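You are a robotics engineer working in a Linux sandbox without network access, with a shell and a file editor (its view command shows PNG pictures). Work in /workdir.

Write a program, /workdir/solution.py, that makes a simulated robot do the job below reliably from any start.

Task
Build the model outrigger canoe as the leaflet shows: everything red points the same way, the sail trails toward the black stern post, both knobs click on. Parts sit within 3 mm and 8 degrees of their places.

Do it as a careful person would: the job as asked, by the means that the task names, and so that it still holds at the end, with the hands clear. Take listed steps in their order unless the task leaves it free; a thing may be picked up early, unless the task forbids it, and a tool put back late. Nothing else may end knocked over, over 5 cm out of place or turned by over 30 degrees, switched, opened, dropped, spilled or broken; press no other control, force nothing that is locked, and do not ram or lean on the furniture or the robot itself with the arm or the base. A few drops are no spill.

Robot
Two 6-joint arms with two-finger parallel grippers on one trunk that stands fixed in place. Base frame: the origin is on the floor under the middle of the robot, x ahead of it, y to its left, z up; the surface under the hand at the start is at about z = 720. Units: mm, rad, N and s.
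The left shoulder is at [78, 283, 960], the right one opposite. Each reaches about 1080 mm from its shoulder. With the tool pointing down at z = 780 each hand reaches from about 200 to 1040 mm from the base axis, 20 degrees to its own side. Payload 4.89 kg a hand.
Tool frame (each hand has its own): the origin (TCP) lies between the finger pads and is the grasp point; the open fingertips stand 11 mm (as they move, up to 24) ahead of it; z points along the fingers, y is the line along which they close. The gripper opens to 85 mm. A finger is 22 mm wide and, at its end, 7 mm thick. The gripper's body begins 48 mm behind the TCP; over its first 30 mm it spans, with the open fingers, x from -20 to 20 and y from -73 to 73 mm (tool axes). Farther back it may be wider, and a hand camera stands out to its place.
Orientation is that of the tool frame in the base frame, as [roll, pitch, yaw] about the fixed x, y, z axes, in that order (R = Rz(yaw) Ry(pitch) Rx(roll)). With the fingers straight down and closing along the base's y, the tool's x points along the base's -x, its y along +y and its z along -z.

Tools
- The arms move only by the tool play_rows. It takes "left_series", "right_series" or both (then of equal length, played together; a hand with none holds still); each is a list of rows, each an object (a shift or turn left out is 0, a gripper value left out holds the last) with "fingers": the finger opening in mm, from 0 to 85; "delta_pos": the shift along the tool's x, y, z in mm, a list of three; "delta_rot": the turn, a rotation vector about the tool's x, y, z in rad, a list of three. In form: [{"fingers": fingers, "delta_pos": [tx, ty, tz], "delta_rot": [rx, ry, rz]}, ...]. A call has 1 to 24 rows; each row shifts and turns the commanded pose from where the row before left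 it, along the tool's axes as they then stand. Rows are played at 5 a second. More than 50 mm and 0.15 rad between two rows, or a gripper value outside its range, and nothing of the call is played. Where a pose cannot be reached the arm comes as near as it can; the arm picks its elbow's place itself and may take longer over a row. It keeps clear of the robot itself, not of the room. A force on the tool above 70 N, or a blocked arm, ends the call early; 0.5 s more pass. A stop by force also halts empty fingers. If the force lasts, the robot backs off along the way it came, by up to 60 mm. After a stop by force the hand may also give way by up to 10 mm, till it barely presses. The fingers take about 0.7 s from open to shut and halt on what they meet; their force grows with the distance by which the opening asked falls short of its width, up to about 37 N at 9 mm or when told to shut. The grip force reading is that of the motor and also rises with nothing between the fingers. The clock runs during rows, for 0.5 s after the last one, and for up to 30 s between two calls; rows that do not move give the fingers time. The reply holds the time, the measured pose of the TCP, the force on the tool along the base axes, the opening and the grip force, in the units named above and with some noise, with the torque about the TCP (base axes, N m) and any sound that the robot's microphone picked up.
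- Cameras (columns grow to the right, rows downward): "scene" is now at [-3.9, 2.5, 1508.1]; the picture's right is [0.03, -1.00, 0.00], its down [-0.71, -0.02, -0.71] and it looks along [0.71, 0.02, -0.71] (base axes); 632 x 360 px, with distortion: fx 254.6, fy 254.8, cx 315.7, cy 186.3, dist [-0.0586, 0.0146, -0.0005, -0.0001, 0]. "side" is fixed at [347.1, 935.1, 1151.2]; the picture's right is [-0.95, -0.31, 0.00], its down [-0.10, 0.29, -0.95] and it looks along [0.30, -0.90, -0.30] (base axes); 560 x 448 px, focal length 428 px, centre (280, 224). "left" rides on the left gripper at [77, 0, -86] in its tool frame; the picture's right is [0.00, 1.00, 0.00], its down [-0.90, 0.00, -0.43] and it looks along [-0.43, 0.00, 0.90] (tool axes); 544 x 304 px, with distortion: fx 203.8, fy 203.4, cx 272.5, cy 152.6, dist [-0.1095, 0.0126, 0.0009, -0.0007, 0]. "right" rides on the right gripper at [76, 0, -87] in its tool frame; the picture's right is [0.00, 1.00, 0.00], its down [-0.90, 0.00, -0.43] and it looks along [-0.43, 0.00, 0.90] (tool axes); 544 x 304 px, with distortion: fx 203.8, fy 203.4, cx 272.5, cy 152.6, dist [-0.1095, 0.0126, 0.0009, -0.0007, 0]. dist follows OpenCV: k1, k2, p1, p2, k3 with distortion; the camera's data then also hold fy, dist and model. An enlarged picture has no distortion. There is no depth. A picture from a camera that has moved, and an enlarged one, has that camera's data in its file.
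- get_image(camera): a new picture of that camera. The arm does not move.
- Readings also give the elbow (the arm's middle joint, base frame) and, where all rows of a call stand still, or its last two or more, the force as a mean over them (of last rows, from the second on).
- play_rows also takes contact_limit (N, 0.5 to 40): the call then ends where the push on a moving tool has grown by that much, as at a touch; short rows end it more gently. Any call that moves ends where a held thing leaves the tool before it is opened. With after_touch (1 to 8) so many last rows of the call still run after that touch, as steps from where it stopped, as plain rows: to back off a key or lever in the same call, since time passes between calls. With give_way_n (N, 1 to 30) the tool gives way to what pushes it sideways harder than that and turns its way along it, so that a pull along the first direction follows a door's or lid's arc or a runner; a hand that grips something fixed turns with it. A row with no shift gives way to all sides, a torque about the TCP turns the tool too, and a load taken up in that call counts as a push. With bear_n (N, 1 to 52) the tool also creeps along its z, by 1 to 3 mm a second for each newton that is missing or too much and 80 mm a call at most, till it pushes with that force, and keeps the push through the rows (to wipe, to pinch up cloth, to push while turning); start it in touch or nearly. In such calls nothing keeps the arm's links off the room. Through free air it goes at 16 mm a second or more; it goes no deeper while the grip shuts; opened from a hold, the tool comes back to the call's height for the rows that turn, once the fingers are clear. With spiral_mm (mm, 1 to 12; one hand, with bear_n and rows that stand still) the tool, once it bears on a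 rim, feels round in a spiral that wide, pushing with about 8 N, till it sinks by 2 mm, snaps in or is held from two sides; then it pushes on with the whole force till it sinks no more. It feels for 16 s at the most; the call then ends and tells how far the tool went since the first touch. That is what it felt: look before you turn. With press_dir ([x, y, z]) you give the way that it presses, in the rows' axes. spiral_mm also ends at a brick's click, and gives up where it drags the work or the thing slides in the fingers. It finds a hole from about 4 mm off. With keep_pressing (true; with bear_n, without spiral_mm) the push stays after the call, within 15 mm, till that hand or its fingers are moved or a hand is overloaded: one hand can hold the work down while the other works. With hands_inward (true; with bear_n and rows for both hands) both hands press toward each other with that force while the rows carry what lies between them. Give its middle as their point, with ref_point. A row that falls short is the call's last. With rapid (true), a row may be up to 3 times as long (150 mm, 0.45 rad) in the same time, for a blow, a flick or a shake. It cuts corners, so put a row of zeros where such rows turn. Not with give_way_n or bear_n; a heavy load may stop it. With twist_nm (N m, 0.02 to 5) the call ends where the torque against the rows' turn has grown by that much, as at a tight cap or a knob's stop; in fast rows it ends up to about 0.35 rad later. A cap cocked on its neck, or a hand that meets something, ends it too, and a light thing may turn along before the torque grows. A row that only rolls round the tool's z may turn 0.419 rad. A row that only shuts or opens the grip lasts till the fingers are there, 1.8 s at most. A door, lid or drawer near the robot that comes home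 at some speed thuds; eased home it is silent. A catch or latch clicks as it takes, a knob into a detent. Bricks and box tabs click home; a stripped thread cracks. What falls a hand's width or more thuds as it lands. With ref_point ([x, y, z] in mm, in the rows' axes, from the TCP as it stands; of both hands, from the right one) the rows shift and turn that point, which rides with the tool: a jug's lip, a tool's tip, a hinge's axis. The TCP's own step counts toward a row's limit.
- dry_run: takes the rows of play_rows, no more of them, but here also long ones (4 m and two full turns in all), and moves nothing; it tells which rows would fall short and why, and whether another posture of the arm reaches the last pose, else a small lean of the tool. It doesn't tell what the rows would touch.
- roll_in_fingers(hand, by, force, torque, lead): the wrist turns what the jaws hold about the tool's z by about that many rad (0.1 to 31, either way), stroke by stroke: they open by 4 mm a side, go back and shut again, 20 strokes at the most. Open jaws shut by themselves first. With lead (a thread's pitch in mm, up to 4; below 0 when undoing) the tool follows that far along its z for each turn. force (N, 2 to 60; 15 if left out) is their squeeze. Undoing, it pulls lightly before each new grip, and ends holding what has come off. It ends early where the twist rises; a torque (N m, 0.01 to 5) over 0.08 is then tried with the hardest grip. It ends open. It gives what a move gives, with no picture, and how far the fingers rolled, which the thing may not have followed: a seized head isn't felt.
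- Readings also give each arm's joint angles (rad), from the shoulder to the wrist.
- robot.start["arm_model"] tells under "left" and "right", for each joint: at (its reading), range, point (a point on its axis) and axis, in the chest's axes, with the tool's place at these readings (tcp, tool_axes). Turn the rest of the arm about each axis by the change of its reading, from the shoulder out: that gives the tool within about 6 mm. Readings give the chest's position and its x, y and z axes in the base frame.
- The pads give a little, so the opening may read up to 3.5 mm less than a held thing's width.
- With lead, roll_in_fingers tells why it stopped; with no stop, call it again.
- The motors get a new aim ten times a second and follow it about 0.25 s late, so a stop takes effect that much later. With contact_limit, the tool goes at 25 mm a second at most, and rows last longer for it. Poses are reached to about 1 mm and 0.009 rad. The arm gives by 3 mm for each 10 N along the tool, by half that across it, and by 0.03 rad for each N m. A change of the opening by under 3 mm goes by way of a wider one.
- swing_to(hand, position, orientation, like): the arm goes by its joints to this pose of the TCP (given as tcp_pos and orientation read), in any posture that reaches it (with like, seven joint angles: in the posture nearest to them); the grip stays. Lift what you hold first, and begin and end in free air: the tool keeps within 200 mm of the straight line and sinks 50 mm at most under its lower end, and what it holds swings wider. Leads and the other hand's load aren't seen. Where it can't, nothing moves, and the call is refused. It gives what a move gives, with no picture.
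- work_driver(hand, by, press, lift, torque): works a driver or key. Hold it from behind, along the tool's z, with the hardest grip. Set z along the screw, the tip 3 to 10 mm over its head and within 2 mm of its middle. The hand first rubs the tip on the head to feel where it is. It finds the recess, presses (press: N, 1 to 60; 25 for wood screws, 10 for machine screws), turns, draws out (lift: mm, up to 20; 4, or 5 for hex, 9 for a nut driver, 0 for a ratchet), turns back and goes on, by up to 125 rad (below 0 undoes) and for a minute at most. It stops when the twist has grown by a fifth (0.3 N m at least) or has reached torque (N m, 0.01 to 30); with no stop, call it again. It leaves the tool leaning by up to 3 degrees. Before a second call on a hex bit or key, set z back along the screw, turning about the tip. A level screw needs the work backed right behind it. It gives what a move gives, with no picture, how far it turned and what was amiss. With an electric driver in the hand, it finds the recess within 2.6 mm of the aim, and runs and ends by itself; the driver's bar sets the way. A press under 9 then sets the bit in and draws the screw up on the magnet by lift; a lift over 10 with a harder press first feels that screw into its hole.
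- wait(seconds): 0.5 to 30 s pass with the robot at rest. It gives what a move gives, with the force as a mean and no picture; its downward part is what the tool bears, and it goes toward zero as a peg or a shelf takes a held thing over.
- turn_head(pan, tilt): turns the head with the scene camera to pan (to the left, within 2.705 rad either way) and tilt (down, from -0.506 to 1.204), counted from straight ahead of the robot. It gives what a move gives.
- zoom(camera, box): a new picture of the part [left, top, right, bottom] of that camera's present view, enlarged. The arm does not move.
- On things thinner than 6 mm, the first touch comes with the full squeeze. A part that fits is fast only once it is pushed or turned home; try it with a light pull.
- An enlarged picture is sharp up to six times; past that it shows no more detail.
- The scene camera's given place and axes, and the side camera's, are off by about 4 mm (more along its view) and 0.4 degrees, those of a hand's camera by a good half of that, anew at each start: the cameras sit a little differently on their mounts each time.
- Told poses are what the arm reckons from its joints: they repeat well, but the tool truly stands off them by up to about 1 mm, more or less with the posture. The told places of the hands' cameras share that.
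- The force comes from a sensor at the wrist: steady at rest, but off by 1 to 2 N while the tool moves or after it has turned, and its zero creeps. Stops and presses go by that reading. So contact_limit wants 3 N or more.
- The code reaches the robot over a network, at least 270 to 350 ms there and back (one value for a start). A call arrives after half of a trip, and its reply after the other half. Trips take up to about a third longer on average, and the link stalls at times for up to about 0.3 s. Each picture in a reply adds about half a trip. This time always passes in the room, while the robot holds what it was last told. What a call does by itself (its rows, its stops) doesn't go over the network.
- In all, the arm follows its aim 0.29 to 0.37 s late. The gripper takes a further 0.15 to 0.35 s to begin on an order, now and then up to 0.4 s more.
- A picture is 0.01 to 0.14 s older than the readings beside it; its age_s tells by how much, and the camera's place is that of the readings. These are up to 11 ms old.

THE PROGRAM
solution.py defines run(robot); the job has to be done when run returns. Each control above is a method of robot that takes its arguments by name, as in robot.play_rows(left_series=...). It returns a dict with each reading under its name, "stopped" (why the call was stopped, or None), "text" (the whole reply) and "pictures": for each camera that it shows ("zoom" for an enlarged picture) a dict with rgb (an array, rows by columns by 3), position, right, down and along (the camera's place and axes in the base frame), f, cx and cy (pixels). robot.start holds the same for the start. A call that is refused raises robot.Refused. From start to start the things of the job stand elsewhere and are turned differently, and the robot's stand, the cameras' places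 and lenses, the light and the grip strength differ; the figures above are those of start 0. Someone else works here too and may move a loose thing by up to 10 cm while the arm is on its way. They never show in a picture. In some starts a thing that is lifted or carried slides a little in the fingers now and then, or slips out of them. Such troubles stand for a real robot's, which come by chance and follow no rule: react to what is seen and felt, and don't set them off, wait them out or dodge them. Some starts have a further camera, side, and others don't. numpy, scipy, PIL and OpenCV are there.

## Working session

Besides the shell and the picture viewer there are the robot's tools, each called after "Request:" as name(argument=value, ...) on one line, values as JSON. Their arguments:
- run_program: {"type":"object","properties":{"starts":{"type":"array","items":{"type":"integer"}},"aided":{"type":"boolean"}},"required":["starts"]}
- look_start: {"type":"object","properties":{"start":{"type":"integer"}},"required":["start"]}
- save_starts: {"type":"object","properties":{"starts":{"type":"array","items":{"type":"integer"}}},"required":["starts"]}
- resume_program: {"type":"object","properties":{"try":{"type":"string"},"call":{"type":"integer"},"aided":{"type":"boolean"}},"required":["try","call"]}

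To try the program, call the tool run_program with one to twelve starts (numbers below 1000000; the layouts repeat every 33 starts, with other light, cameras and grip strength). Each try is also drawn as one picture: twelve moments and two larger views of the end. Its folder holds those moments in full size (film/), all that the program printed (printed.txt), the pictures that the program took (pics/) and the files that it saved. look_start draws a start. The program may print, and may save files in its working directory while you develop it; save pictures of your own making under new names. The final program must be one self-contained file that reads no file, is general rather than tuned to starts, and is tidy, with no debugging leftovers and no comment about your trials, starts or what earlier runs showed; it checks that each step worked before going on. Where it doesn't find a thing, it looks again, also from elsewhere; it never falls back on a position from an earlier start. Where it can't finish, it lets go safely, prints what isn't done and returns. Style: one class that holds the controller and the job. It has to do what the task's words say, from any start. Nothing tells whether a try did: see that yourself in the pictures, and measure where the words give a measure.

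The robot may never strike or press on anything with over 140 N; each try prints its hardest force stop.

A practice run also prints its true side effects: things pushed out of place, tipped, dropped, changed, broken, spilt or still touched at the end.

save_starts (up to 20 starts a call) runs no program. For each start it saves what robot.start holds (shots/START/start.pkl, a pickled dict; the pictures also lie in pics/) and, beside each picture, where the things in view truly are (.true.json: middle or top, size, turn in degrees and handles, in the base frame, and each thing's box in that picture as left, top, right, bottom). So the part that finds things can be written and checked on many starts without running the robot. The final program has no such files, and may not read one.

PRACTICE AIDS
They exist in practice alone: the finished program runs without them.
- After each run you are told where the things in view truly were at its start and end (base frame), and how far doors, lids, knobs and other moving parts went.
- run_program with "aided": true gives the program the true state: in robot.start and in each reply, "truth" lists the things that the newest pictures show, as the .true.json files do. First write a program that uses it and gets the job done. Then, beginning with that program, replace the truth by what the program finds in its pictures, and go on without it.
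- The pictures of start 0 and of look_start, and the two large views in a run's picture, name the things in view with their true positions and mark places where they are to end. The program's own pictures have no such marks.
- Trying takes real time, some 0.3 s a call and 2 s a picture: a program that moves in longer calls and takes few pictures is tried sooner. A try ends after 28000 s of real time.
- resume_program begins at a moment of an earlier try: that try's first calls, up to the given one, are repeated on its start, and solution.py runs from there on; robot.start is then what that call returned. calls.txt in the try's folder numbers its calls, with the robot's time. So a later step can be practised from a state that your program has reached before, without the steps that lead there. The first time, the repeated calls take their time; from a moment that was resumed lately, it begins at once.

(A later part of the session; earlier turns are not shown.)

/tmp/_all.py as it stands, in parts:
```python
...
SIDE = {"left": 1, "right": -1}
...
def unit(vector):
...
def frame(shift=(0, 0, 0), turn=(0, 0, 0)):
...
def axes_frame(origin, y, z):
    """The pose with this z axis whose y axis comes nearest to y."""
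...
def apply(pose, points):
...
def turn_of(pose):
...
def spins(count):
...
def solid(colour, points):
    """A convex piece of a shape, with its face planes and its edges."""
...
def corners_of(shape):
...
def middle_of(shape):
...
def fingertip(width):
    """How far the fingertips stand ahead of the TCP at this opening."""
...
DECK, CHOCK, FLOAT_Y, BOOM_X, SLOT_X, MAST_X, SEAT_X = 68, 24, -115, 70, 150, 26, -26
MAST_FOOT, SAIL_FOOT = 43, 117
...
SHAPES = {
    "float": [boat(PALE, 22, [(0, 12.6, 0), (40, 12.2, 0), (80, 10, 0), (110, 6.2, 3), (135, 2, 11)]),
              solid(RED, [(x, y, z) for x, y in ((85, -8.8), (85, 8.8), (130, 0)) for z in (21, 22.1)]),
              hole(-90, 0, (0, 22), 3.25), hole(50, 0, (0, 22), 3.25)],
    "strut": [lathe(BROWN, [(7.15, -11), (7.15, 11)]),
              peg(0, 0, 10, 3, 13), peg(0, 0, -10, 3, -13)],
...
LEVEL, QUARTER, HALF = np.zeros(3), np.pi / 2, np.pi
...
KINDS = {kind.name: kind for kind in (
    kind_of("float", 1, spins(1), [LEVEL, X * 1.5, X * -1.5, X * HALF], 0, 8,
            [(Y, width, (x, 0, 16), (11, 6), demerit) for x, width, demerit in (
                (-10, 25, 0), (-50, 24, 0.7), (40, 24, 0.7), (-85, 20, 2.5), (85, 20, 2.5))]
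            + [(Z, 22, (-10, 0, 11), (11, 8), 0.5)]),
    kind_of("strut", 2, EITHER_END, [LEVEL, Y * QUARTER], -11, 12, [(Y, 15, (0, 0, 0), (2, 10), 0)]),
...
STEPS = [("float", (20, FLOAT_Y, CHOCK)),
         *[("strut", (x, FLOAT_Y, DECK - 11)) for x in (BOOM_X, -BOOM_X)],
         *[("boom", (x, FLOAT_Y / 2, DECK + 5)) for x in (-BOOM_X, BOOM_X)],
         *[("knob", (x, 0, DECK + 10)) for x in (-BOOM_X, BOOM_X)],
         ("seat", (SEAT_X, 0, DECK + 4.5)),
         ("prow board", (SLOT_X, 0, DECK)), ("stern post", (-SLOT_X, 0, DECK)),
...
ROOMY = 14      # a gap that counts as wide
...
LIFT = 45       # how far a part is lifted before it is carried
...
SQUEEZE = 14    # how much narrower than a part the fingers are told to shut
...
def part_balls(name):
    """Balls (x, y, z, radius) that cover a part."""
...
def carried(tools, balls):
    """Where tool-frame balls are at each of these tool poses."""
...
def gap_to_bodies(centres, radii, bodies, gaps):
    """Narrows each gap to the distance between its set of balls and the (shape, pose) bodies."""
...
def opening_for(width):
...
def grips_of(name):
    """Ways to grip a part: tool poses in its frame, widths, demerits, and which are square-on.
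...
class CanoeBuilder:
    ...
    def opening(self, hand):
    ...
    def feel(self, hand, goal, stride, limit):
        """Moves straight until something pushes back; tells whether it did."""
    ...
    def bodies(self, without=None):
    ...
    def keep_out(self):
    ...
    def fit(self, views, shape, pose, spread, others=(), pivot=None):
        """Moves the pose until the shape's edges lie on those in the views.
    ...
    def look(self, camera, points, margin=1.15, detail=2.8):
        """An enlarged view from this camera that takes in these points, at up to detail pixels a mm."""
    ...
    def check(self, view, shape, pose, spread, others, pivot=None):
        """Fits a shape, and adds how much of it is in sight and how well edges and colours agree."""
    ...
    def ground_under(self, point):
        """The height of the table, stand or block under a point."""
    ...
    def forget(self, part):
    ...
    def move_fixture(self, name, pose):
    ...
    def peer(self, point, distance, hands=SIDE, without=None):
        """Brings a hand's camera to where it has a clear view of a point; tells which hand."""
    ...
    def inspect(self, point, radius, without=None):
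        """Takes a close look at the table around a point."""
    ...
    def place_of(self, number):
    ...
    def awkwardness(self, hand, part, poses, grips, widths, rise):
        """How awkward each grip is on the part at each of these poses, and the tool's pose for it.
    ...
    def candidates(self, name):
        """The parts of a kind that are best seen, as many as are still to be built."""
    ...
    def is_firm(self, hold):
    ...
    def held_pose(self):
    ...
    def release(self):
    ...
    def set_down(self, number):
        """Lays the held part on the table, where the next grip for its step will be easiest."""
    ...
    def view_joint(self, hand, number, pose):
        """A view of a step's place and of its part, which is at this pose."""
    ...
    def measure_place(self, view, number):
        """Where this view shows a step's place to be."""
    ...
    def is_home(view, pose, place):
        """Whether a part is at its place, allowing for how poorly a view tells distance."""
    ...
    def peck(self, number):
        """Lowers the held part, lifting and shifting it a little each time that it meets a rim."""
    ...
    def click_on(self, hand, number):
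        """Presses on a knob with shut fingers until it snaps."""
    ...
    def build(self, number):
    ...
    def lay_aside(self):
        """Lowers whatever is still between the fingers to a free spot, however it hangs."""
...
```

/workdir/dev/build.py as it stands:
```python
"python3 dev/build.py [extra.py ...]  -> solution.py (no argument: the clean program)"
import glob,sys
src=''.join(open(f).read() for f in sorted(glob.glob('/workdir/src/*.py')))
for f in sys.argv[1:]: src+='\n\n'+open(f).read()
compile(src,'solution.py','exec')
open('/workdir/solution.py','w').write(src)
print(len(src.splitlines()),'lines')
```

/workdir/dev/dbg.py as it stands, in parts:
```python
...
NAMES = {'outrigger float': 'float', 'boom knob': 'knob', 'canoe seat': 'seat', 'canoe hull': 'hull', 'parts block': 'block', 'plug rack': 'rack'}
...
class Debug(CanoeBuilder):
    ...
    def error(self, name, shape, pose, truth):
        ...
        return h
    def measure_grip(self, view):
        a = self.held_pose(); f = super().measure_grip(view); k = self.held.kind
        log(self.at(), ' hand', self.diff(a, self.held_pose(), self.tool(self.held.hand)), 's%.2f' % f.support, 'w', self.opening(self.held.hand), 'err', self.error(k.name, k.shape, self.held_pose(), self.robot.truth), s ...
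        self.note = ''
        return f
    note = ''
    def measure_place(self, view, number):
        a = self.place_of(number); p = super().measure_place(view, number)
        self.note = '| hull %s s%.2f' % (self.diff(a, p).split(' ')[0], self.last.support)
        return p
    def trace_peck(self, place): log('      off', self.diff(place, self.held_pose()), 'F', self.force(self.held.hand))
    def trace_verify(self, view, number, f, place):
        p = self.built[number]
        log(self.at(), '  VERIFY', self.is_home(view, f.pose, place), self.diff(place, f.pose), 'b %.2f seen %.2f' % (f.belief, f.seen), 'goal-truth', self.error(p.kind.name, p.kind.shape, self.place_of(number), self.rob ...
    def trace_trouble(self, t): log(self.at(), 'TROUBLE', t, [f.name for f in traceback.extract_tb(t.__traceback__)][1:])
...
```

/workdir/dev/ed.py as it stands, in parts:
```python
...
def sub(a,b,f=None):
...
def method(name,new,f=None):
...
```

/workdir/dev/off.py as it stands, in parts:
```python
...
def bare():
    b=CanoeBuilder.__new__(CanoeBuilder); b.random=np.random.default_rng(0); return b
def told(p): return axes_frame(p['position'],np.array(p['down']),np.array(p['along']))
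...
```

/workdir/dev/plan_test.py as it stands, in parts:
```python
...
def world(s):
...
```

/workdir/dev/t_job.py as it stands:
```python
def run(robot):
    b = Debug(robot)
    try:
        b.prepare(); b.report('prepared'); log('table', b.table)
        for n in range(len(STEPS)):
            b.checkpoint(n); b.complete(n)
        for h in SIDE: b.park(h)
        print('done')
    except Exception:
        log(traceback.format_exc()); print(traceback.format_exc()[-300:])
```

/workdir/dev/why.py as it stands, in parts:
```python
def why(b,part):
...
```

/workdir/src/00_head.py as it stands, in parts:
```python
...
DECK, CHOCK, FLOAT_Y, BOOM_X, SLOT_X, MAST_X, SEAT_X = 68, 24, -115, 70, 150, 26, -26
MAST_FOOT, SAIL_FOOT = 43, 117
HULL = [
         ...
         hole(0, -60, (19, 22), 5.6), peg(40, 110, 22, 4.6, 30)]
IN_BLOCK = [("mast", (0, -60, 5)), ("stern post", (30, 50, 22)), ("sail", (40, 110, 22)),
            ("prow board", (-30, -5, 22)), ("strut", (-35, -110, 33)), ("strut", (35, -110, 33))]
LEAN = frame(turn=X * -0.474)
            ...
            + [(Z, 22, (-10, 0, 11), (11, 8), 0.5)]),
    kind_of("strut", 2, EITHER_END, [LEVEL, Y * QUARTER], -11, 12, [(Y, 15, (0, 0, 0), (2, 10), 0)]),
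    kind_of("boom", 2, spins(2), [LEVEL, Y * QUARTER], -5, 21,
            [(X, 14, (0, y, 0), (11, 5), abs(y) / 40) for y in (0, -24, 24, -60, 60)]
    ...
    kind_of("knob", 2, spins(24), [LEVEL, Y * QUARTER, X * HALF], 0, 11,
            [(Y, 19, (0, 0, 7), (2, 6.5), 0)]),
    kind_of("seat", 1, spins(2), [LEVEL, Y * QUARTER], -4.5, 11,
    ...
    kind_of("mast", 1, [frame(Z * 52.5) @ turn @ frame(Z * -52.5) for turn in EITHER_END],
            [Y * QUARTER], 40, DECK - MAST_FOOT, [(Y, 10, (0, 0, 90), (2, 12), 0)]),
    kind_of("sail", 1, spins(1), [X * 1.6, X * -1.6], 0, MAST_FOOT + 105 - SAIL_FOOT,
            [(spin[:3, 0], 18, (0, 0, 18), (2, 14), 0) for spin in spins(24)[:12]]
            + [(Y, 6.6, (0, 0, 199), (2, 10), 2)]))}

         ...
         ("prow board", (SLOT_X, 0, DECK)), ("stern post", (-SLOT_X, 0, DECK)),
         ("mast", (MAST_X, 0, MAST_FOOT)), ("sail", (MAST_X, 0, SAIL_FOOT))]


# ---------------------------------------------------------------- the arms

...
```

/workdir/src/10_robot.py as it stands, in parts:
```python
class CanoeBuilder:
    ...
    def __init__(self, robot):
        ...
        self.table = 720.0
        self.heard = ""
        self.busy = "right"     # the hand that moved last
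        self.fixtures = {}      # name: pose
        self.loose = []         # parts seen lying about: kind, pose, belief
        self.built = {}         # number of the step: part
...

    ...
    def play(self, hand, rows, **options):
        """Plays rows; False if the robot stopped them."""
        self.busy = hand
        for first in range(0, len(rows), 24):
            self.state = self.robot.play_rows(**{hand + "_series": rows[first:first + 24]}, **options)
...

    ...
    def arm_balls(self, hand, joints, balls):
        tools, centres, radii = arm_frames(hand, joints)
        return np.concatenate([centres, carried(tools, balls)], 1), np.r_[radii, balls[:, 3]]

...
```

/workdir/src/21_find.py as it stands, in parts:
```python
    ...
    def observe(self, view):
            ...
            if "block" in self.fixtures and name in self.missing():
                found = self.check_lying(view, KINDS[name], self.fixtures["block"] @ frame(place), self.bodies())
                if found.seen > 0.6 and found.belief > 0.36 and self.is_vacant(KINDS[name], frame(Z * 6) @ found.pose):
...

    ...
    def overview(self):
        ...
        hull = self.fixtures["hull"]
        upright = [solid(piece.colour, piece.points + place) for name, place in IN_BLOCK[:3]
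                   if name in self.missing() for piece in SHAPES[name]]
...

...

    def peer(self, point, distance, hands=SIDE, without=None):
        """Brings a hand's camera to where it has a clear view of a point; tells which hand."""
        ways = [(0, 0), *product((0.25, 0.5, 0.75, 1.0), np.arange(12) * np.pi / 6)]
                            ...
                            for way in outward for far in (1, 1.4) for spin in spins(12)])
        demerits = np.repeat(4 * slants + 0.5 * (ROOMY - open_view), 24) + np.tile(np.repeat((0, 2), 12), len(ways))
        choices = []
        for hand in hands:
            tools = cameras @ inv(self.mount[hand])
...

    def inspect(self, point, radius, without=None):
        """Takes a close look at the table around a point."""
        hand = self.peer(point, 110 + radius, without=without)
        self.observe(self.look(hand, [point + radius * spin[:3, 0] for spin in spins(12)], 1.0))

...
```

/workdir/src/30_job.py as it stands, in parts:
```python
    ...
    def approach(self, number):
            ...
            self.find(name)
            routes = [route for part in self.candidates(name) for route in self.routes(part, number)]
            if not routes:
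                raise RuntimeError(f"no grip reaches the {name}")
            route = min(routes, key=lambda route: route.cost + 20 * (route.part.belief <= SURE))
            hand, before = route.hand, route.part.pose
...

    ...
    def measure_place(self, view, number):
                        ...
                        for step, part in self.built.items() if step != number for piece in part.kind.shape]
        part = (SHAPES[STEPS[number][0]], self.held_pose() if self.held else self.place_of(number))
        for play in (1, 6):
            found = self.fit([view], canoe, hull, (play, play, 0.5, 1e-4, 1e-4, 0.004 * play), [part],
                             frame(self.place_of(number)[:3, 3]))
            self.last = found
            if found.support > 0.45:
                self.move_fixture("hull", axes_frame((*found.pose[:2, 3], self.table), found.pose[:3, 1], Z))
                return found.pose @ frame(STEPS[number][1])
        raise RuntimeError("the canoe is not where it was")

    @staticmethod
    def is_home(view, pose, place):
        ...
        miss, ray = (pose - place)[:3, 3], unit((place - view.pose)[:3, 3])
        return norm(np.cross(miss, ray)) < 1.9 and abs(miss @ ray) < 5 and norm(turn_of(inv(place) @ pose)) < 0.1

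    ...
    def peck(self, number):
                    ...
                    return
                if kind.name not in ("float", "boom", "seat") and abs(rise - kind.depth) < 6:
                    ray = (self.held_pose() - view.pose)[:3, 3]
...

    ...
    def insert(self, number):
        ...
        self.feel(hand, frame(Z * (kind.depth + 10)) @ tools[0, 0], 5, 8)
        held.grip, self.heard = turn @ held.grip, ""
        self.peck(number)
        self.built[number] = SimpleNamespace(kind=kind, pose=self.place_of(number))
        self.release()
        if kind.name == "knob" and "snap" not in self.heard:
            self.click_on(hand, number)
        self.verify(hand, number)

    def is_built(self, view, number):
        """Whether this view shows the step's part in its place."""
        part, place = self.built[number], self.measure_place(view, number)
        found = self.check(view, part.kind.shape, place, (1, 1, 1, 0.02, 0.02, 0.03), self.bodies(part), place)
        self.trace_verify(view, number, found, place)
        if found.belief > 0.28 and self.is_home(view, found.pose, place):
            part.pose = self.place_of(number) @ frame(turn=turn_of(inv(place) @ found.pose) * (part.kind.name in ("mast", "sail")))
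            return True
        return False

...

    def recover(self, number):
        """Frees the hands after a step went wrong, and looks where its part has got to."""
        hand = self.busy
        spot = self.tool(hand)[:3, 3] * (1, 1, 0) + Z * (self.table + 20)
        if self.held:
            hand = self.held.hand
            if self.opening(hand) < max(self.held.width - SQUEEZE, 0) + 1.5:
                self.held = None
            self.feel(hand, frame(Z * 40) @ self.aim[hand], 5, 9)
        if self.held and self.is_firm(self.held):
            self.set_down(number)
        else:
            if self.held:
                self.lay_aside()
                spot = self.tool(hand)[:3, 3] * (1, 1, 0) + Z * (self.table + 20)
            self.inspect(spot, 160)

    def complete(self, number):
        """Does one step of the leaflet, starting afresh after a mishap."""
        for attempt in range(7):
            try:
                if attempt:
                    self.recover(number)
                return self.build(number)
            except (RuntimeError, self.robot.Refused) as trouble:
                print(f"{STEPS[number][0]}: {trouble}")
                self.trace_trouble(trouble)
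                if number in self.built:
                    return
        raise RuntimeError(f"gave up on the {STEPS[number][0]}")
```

View /tmp/m.png

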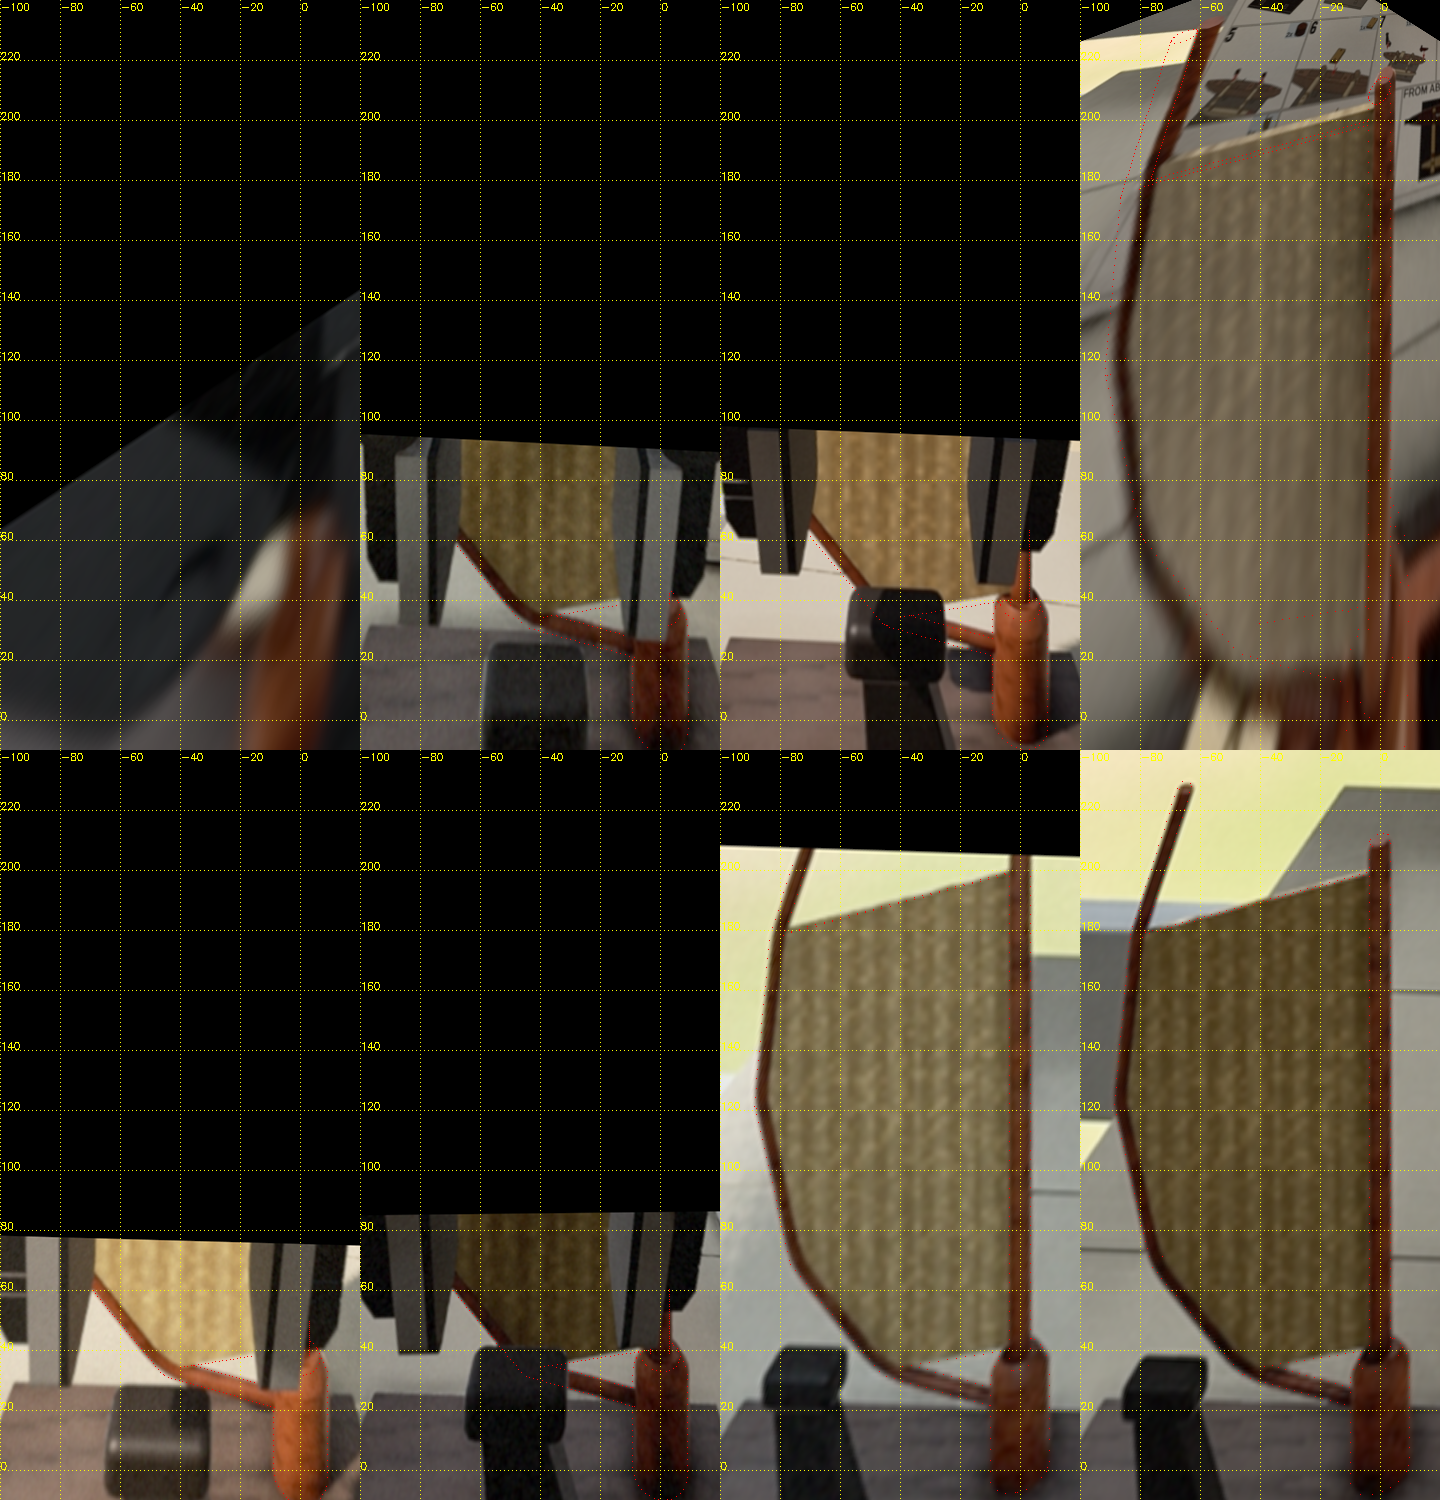

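```bash
cd /workdir && cat > /tmp/e.py <<'E'
exec(open('/workdir/dev/ed.py').read())
sub('''            [(spin[:3, 0], 18, (0, 0, 18), (2, 14), 0) for spin in spins(24)[:12]]
            + [(Y, 6.6, (0, 0, 199), (2, 10), 2)]))}''','''            [(Y, 6.6, (0, 0, 199), (2, 10), 0), (Y, 18, (0, 0, 18), (2, 14), 0),
             (X, 18, (0, 0, 9), (2, 8), 1)]))}''')
sub('''[(Y, 15, (0, 0, 0), (2, 10), 0)]),''','''
            [(Y, 15, (0, 0, 0), (2, 10), 0), (Z, 46, (0, 0, 0), (2, 2), 2)]),''')
sub('''-11, 12, 
''','''-11, 12,
''')
sub('''[(Y, 19, (0, 0, 7), (2, 6.5), 0)]),''','''[(Y, 19, (0, 0, 7), (2, 6.5), 0), (Z, 17, (0, 0, 8.5), (5, 5), 2)]),''')
sub('''[Y * QUARTER], 40, DECK - MAST_FOOT, [(Y, 10, (0, 0, 90), (2, 12), 0)]),''','''[Y * QUARTER], 40, DECK - MAST_FOOT,
            [(Y, 10, (0, 0, 90), (2, 12), 0), (Y, 10, (0, 0, 55), (2, 12), 0.5)]),''')
sub('''IN_BLOCK = [("mast", (0, -60, 5)), ("stern post", (30, 50, 22)), ("sail", (40, 110, 22)),
            ("prow board", (-30, -5, 22)), ("strut", (-35, -110, 33)), ("strut", (35, -110, 33))]''',
'''IN_BLOCK = [("mast", frame((0, -60, 5))), ("stern post", frame((30, 50, 22))),
            ("sail", frame((40, 110, 22), Y * -0.035)), ("prow board", frame((-30, -5, 22))),
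            ("strut", frame((-35, -110, 33))), ("strut", frame((35, -110, 33)))]''')
sub('self.fixtures["block"] @ frame(place), self.bodies())','self.fixtures["block"] @ place, self.bodies())')
sub('solid(piece.colour, piece.points + place)','solid(piece.colour, apply(place, piece.points))')
sub('MAST_FOOT, SAIL_FOOT = 43, 117','MAST_FOOT, SAIL_FOOT = 44, 117')
sub('''         ("mast", (MAST_X, 0, MAST_FOOT)), ("sail", (MAST_X, 0, SAIL_FOOT))]
''','''         ("mast", (MAST_X, 0, MAST_FOOT)), ("sail", (MAST_X, 0, SAIL_FOOT))]
# Once let go, the sail leans aft as far as the play of its socket and of the mast allows.
SAG = frame((-2.6, 0, 0), Y * -0.087)
''')
sub('''        self.busy = "right"     # the hand that moved last
''','''        self.busy = "right"     # the hand that moved last
        self.girth = 1.0        # below 1, the margins around the arms are cut down
''')
sub('np.r_[radii, balls[:, 3]]','self.girth * np.r_[radii, balls[:, 3]]')
sub('''    def peer(self, point, distance, hands=SIDE, without=None):
        """Brings a hand's camera to where it has a clear view of a point; tells which hand."""''','''    def peer(self, point, distance, without=None, earlier=()):
        """Brings a hand's camera to a clear view of a point, unlike the earlier views; tells which hand."""''')
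sub('''        demerits = np.repeat(4 * slants + 0.5 * (ROOMY - open_view), 24) + np.tile(np.repeat((0, 2), 12), len(ways))
        choices = []
        for hand in hands:''','''        alike = sum(outward @ unit(view.pose[:3, 3] - point) > 0.8 for view in earlier)
        demerits = (np.repeat(4 * slants + 0.5 * (ROOMY - open_view) + 10 * alike, 24)
                    + np.tile(np.repeat((0, 2), 12), len(ways)))
        choices = []
        for hand in SIDE:''')
sub('''    def inspect(self, point, radius, without=None):''','''    def inspect(self, point, radius):''')
sub('110 + radius, without=without)','110 + radius)')
method('measure_grip','''
    def measure_grip(self, view):
        """Finds how the part sits between the fingers; it takes clear signs to believe in a slide."""
        held, tool = self.held, self.tool(self.held.hand)
        pinch = apply(tool, Z * (fingertip(held.width) - 5))
        pivot = axes_frame(pinch, tool[:3, 1], pinch - view.pose[:3, 3])
        stayed, slid = (self.fit([view], held.kind.shape, self.held_pose(), spread, self.bodies(), pivot)
                        for spread in ((0.9, 0.3, 0.3, 0.006, 0.012, 0.01), (3.5, 0.5, 1.2, 0.02, 0.12, 0.06)))
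        found = slid if slid.support > stayed.support + 0.14 else stayed
        if found.support > 0.25:
            held.grip = inv(found.pose) @ tool
        return found
''')
sub('''        for play in (1, 6):
            found = self.fit([view], canoe, hull, (play, play, 0.5, 1e-4, 1e-4, 0.004 * play), [part],
                             frame(self.place_of(number)[:3, 3]))
            self.last = found
            if found.support > 0.45:
                self.move_fixture("hull", axes_frame((*found.pose[:2, 3], self.table), found.pose[:3, 1], Z))
                return found.pose @ frame(STEPS[number][1])
        raise RuntimeError("the canoe is not where it was")
''','''        stayed, moved = (self.fit([view], canoe, hull, (play, play, 0.5, 1e-4, 1e-4, 0.004 * play), [part],
                                  frame(self.place_of(number)[:3, 3])) for play in (1, 6))
        found = moved if moved.support > stayed.support + 0.08 else stayed
        self.last = found
        if found.support < 0.3:
            raise RuntimeError("the canoe is not where it was")
        self.move_fixture("hull", axes_frame((*found.pose[:2, 3], self.table), found.pose[:3, 1], Z))
        return found.pose @ frame(STEPS[number][1])
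''')
sub('and abs(rise - kind.depth) < 6:','and -6 < rise - kind.depth < 10:')
sub('''        held.grip, self.heard = turn @ held.grip, ""
        self.peck(number)
        self.built[number] = SimpleNamespace(kind=kind, pose=self.place_of(number))
        self.release()
        if kind.name == "knob" and "snap" not in self.heard:
            self.click_on(hand, number)
        self.verify(hand, number)
''','''        held.grip = grip = turn @ held.grip
        self.heard = ""
        self.peck(number)
        self.built[number] = SimpleNamespace(
            kind=kind, pose=self.place_of(number) @ (SAG if kind.name == "sail" else np.eye(4)))
        self.release()
        if kind.name == "knob" and "snap" not in self.heard:
            self.click_on(hand, number)
        felt_home = norm((held.grip - grip)[:3, 3]) < 3
        self.verify(number, self.view_joint(hand, number, self.built[number].pose), 1 if felt_home else 2)
''')
method('is_built','''
    def is_built(self, view, number):
        """Whether this view shows the step's part in its place."""
        part, place = self.built[number], self.measure_place(view, number)
        place = place @ inv(self.place_of(number)) @ part.pose
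        found = self.check(view, part.kind.shape, place, (1, 1, 1, 0.02, 0.02, 0.03), self.bodies(part), place)
        self.trace_verify(view, number, found, place)
        return found.belief > 0.3 and found.seen > 0.5 and self.is_home(view, found.pose, place)
''')
method('verify','''
    def verify(self, number, view, needed):
        """Checks that so many of up to three views show a part in its place; if not, it counts as loose again."""
        part, views = self.built[number], [view]
        corners = apply(part.pose, corners_of(part.kind.shape))
        while (needed := needed - self.is_built(views[-1], number)) and len(views) < 3:
            hand = self.peer(apply(part.pose, middle_of(part.kind.shape)), 130 + 0.7 * np.ptp(corners, axis=0).max(),
                             part, views)
            views.append(self.look(hand, np.r_[corners + 35, corners - 35], 1.0))
        if needed:
            del self.built[number]
            found = self.fit(views, part.kind.shape, part.pose, (4, 4, 6, 0.07, 0.07, 0.15), self.bodies(), part.pose)
            if found.support > 0.45:
                self.loose.append(SimpleNamespace(kind=part.kind, pose=found.pose, belief=1.0))
            raise RuntimeError(f"the {part.kind.name} is not in its place")
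''')
sub('norm(turn_of(inv(place) @ pose)) < 0.1','norm(turn_of(inv(place) @ pose)) < 0.09')
sub('''self.held_pose() if self.held else self.place_of(number))''','''self.held_pose() if self.held else self.built[number].pose)''')
E
python3 /tmp/e.py && sed -i 's/b=CanoeBuilder.__new__(CanoeBuilder); b.random/b=CanoeBuilder.__new__(CanoeBuilder); b.girth=1.0; b.random/' dev/off.py
cat > dev/cover.py <<'E'
"how often a displaced part cannot be picked up"
_n=__name__; __name__='x'
exec(open('/workdir/dev/plan_test.py').read()); exec(open('/workdir/dev/why.py').read())
def sample(seed):
    rng=np.random.default_rng(seed)
    while True:
        s,k=int(rng.integers(20)),int(rng.integers(12)); b=world(s)
        for j in range(k):
            c=b.candidates(STEPS[j][0])
            if c: b.forget(c[0])
            b.built[j]=SimpleNamespace(kind=KINDS[STEPS[j][0]],pose=b.place_of(j))
        c=b.candidates(STEPS[k][0])
        if not c: continue
        p=c[0]; b.forget(p); a=apply(p.pose,middle_of(p.kind.shape)); g=b.place_of(k)[:3,3]
        for _ in range(30):
            q=a+np.clip(rng.uniform(-.3,1),0,1)*(g-a)+rng.normal(size=3)*40
            P=frame((*q[:2],b.ground_under(q)),Z*rng.uniform(0,7))@p.kind.rests[rng.integers(min(2,len(p.kind.rests)))]
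            B=part_balls(p.kind.name)
            if gap_to_bodies(carried(P[None],B),B[:,3]*0+1,b.bodies()+b.keep_out(),np.ones(1))[0]>0 and gap_to_bodies(apply(frame(Z*.5)@P,corners_of(p.kind.shape))[None],np.zeros(len(corners_of(p.kind.shape))),b.bodies(),np.ones(1))[0]>0:
                p.pose=P; b.loose.append(p); return s,k,b,p
def takes(b,p,turn=0,tilt=0):
    g=grips_of(p.kind.name); m=frame(apply(p.pose,middle_of(p.kind.shape)))
    pose=m@frame(turn=Z*turn)@inv(m)@p.pose; W=g.widths+28*abs(turn); G=g.poses
    if turn:
        ok=norm(G[:, :3, 3] + 15 * G[:, :3, 2] - middle_of(p.kind.shape), axis=1)<20; G,W=G[ok],W[ok]
    if tilt:
        G,W=G[W<26],W[W<26]
        piv=np.array([frame((0,np.sign(tilt)*(opening_for(w)/2+7),fingertip(w))) for w in W]).reshape(-1,4,4); G=G@piv@frame(turn=X*tilt)@inv(piv)
    return len(G)>0 and any(np.isfinite(b.awkwardness(h,p,[pose],G,W,LIFT)[0]).any() for h in SIDE)
if _n=='__main__':
  n=0
  for seed in range(int(sys.argv[1]),int(sys.argv[2])):
    s,k,b,p=sample(seed)
    if takes(b,p): n+=1; continue
    r=''
    for b.girth in (1,.85):
        r+=' '+'.G'[takes(b,p)]+'.T'[any(takes(b,p,t) for t in (.2,-.2,.4,-.4))]+'.L'[any(takes(b,p,0,t) for t in (.2,-.2))]
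    print(seed,s,p.kind.name,apply(inv(b.fixtures['hull'])@p.pose,middle_of(p.kind.shape)).round(),r,flush=True)
  print('plain ok',n)
E
(time python3 dev/cover.py 0 200 > /tmp/c1.txt) 2>&1 | grep real & python3 dev/cover.py 200 400 > /tmp/c2.txt; wait; cat /tmp/c1.txt /tmp/c2.txt
```

```text
real	0m45.341s
2 16 boom [ 332. -199.    7.]  ... ...
5 13 stern post [-209.   12.    7.]  ... ...
14 3 stern post [-170.   45.    7.]  ... ...
15 18 prow board [  99. -114.   18.]  .T. .T.
22 15 boom [ 93. -42.  19.]  ... ...
28 13 mast [-11. -11.  17.]  ... ...
34 1 float [ 91. -73.  24.]  .TL .TL
38 4 knob [ 9. 34. 22.]  ... ...
39 19 knob [ 36. -60.  21.]  ..L GTL
45 18 knob [140. -85.  10.]  .TL .TL
47 1 prow board [112. -54.  18.]  ... ...
56 7 prow board [-351.  281.    6.]  .T. .T.
62 8 seat [102. -38.  27.]  ... ...
63 9 knob [ 75. -66.  21.]  .TL GTL
66 18 sail [14. 44. 19.]  ... ...
67 15 boom [60. 80.  7.]  .TL .TL
71 19 boom [  38. -130.   19.]  ... ...
96 16 prow board [ 26. -73.  18.]  ... ...
99 19 knob [ 58. -42.  21.]  ... ...
100 15 mast [-89. -11.  17.]  ... ...
110 11 sail [-74.  35.  19.]  ... ...
115 12 prow board [-115.  -37.   18.]  ... ...
126 6 float [ 309. -104.   12.]  ..L G.L
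128 14 seat [110.  21.  17.]  ... ...
132 17 strut [  16. -133.   19.]  .T. .T.
133 10 sail [-178.   43.    7.]  ... ...
138 12 knob [ 83. -32.  21.]  ... ...
141 7 prow board [170.  -0.   6.]  .T. .T.
143 18 boom [ 55. -62.  17.]  ..L G.L
153 13 sail [-288.  159.   29.]  ... ..L
155 2 boom [  -7. -104.   19.]  ... ...
157 0 boom [-78. -32.  17.]  ... ...
162 10 float [ 448. -151.   12.]  .TL .TL
168 7 boom [ 285. -179.    7.]  ..L ..L
176 4 mast [-243. -222.    5.]  ... ...
178 11 stern post [-347.   41.   29.]  ... ...
181 13 stern post [-320.   41.   29.]  ..L ..L
191 2 sail [-124.   13.   19.]  ..L G.L
192 16 seat [76. 35. 17.]  ... ...
194 18 mast [-63. -22.  17.]  ... ...
195 5 float [449. 151.  12.]  .TL .TL
198 8 stern post [-322.   11.   29.]  ... ...
plain ok 158
200 0 seat [ 72. -12.  17.]  ... ...
209 14 boom [ 98. -98.  19.]  ... ...
210 5 prow board [-153.   -6.    6.]  ... ...
211 3 knob [ 60. -48.  22.]  ... .T.
214 0 strut [-281.  272.    7.]  ... ...
234 9 stern post [-303.   35.   29.]  ..L ..L
246 14 boom [ 17. -66.  19.]  ..L ..L
247 6 stern post [-162.   80.    7.]  ..L ..L
248 10 seat [  15. -108.   17.]  .T. .T.
249 14 sail [-63.  16.  19.]  ... ..L
252 16 knob [136. -16.   9.]  ... ...
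253 11 boom [ 36. -69.  19.]  .T. GTL
254 5 knob [176.  11.   9.]  .T. .T.
255 3 stern post [-206.   18.    7.]  ..L G.L
267 11 knob [188.  23.  10.]  .TL .TL
270 11 boom [ 106. -109.   19.]  ... ...
271 19 stern post [-416.   60.   29.]  ..L G.L
280 7 sail [-88.  16.  19.]  ..L ..L
288 4 prow board [-94.  82.   6.]  ... .T.
305 6 prow board [-189.  -16.    6.]  .T. .T.
308 12 prow board [-82. -66.  18.]  ... ...
315 12 stern post [-210.  -54.    7.]  ..L ..L
321 7 seat [ 69. -51.  17.]  ... GT.
328 5 sail [-73.   7.  19.]  ... ...
339 0 boom [-8.  2. 19.]  ... ...
349 15 boom [74. -6. 19.]  ... ...
353 3 stern post [-164.  -26.    7.]  ... ...
359 9 knob [139. 128.  10.]  .TL .TL
365 1 stern post [-233.    7.   29.]  ... ...
368 19 boom [  20. -112.   19.]  ... ...
370 6 stern post [-269.  -56.   29.]  ... ...
373 11 sail [-177.   26.    7.]  ..L ..L
375 5 sail [64.  0. 19.]  ... ...
389 3 float [299. 261.  12.]  ... ...
390 12 seat [-48. -32.  17.]  ... ...
391 3 float [307. 228.  11.]  ... ...
392 18 boom [ 121. -149.    7.]  ... ...
plain ok 163
```

```bash
cd /workdir && cat > /tmp/e.py <<'E'
exec(open('/workdir/dev/ed.py').read())
sub('''            routes = [route for part in self.candidates(name) for route in self.routes(part, number)]
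            if not routes:
                raise RuntimeError(f"no grip reaches the {name}")
''','''            for self.girth in (1.0, 0.85):
                routes = [route for part in self.candidates(name) for route in self.routes(part, number)]
                if routes:
                    break
            else:
                self.inspect(apply(self.candidates(name)[0].pose, middle_of(SHAPES[name])), 100)
                raise RuntimeError(f"no grip reaches the {name}")
''')
method('recover','''
    def recover(self, number):
        """Frees the hands after a step went wrong, and looks where its part has got to."""
        if not self.held:
            return
        hand = self.held.hand
        if self.opening(hand) < max(self.held.width - SQUEEZE, 0) + 1.5:
            self.held = None
        self.feel(hand, frame(Z * 40) @ self.aim[hand], 5, 9)
        if self.held and self.is_firm(self.held):
            return self.set_down(number)
        if self.held:
            self.lay_aside()
        self.inspect(np.r_[self.tool(hand)[:2, 3], self.table + 20], 160)
''')
method('complete','''
    def complete(self, number):
        """Does one step of the leaflet, starting afresh after a mishap."""
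        troubles = []
        while number not in self.built:
            try:
                self.recover(number)
                self.build(number)
            except (RuntimeError, self.robot.Refused) as trouble:
                print(f"{STEPS[number][0]}: {trouble}")
                self.trace_trouble(trouble)
                troubles.append(str(trouble))
                if len(troubles) > 7 or troubles.count(str(trouble)) > 1:
                    raise
''')
sub('''        self.busy = "right"     # the hand that moved last
''','')
sub('''        self.busy = hand
''','')
f='/workdir/dev/dbg.py'
sub("""'err', self.error(k.name, k.shape, self.held_pose(), self.robot.truth), self.note)""","""'err0', self.error(k.name, k.shape, a, self.robot.truth), 'err', self.error(k.name, k.shape, self.held_pose(), self.robot.truth), self.tt(k.name, a), self.note)""",f)
sub("""    note = ''
    def measure_place""","""    def tt(self, name, pose):
        T = [t for t in self.robot.truth if NAMES.get(t['name'], t['name']) == name]
        t = min(T, key=lambda t: norm(pose[:3, 3] - t['centre']), default=None)
        return t and 'yaw %d tilt %d' % (t['yaw'], t['tilt'])
    note = ''
    def measure_place""",f)
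sub("self.place_of(number), self.robot.truth), self.note)","p.pose, self.robot.truth), self.tt(p.kind.name, p.pose), self.note)",f)
sub("print(traceback.format_exc()[-300:])","print('FAILED')",'/workdir/dev/t_job.py')
E
python3 /tmp/e.py && python3 dev/build.py dev/dbg.py dev/t_job.py && (python3 dev/plan_test.py 0 1 2 3 4 5 6 7 8 9 > /tmp/p1.txt & python3 dev/plan_test.py 10 11 12 13 14 15 16 17 18 19 > /tmp/p2.txt; wait; cat /tmp/p1.txt /tmp/p2.txt)
```

```text
1733 lines
0 floa r 1/0/25|stru l 3/0/15|stru l 8/59/15|boom l 1/0/14|boom r 2/0/14|knob r 2/9/19|knob r 1/0/19|seat r 2/0/62|prow l> 14/0/15|ster l 3/9/22|mast l 1/0/10|sail l 1/11/6 11s
1 floa r 1/0/25|stru r 3/0/15|STRUT?|boom l 1/0/14|boom r 1/0/14|knob l 2/9/19|knob r 1/0/19|seat r 2/0/62|prow l> 14/0/15|ster l 3/9/22|mast l 1/0/10|sail l 1/11/6 6s
2 floa r 1/9/25|stru l 3/0/15|stru l 8/30/15|boom r 1/0/14|boom r 1/0/14|knob r 2/0/19|knob r 2/0/19|seat r 2/0/62|prow l> 14/0/15|ster l 3/10/22|mast l 1/0/10|sail l 1/2/6 6s
3 floa r~ 15/40/25|stru r 3/0/15|stru l 6/40/15|boom l 1/0/14|boom r 1/0/14|knob r 3/10/19|knob r 2/0/19|seat r 3/0/62|prow l> 14/0/15|ster l 3/9/22|mast l 1/9/10|sail l 3/32/6 6s
4 floa r 6/0/20|stru l 3/0/15|stru r 10/40/15|boom r 1/0/14|boom r 1/0/14|knob r 4/9/19|KNOB NONE|seat r 2/0/62|PROW BOARD NONE|ster l 3/10/22|mast r 1/0/10|sail r 5/48/6 4s
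5 floa r 2/19/25|stru r 3/0/15|stru l 3/10/15|boom l 1/0/14|boom r 1/0/14|knob r 3/19/19|knob r 4/30/19|seat r 5/9/62|prow l> 18/0/15|ster l 3/9/22|mast l 2/19/10|sail l> 12/1/6 8s
6 floa r 1/0/25|stru l 3/0/15|stru r 3/10/15|boom r 1/0/14|boom r 1/0/14|knob r 2/0/19|knob r 1/0/19|seat r 2/0/62|prow l> 15/0/76|ster l 3/9/22|mast l 1/0/10|sail l 2/21/6 11s
7 floa r 1/0/25|stru r 3/0/15|stru l 3/9/15|boom r 2/0/14|boom r 1/0/14|knob l 1/0/19|knob r 1/0/19|seat r 2/0/62|prow l>~ 27/29/15|ster l 3/9/22|mast l 1/0/10|sail l 2/32/6 10s
8 floa r 1/0/25|stru r 3/0/15|stru l 3/9/15|boom r 1/0/14|boom r 1/0/14|knob r 1/0/19|knob r 1/0/19|seat r 2/0/62|prow l> 14/0/15|ster l 3/9/22|mast l 1/0/10|sail l 3/32/6 10s
9 floa r 1/0/25|stru l 3/0/15|stru l 14/59/15|boom r 1/0/14|boom r 1/0/14|knob r 1/0/19|knob r 1/0/19|seat r 2/0/62|prow l> 14/0/15|ster l 3/20/22|mast l 1/0/10|sail l 1/1/6 9s
10 floa r 1/9/25|stru r 3/0/15|stru l 3/9/15|boom r 1/0/14|boom r 1/0/14|knob r 1/0/19|knob r 1/0/19|seat l 2/0/62|prow l> 14/0/15|ster l 3/9/22|mast l 1/0/10|sail l 2/11/6 11s
11 floa r 1/0/25|stru r 3/0/15|stru l 3/9/15|boom r 1/0/14|boom r 1/0/14|knob r 1/0/19|knob r 1/0/19|seat r 2/0/62|prow l> 14/0/15|ster l 3/9/22|mast r 2/9/10|sail l 4/42/6 7s
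12 floa r 1/0/25|stru l 3/0/15|stru l 3/9/15|boom l 1/0/14|boom r 1/0/14|knob r 1/0/19|knob r 2/9/19|seat r 2/0/62|PROW BOARD NONE|ster l 3/9/22|mast l 1/0/10|sail l 2/32/6 6s
13 floa r 3/0/24|stru l 3/0/15|stru l 3/9/15|boom l 1/0/14|boom r 2/0/14|knob r 1/0/19|knob r 1/0/19|seat r 1/0/62|prow l> 14/0/15|ster l 3/10/22|mast l 1/0/10|sail l 2/22/6 8s
14 floa r 1/0/25|stru r 3/0/15|stru l 8/59/15|boom r 2/0/14|boom r 2/9/14|knob r 3/9/19|knob r 2/9/19|seat r 7/19/62|prow l 12/18/12|ster l 3/9/22|mast l 2/9/10|sail l 3/32/6 8s
15 floa r 3/0/25|stru l 3/0/15|stru l 3/9/15|boom l 1/0/14|boom l 6/9/14|knob l 1/0/19|knob r 2/9/19|seat r~ 20/39/62|prow l> 16/19/15|ster l 3/9/22|mast l 1/0/10|sail l 1/11/6 14s
16 floa r 7/19/20|stru l 3/0/15|STRUT?|boom r 1/0/14|boom r 1/0/14|knob r 1/0/19|knob r 3/10/19|seat r 2/0/62|prow l> 14/9/15|ster l 3/9/22|mast l 1/0/10|sail l 2/32/6 6s
17 floa r 1/0/25|stru r 3/0/15|stru l 3/9/15|boom r 1/0/14|boom r 7/9/14|knob r 1/0/19|knob r 1/0/19|seat r 4/9/62|prow l> 15/9/76|ster l 3/10/22|mast l 1/0/10|sail l 1/2/6 9s
18 floa r 1/0/25|stru l 3/0/15|stru l 3/9/15|boom l 1/0/14|boom r 1/0/14|knob l 1/0/19|knob r 2/0/19|seat r 3/0/62|prow l> 14/0/15|ster l 3/9/22|mast l 1/9/10|sail l 4/32/6 7s
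19 floa r 2/0/24|stru l 3/0/15|STRUT NONE|boom r 1/0/14|boom r 5/0/14|knob r 9/9/19|KNOB NONE|seat r 2/0/62|prow l> 14/0/15|ster l 3/9/22|mast l 2/19/10|sail l 8/42/6 4s
```

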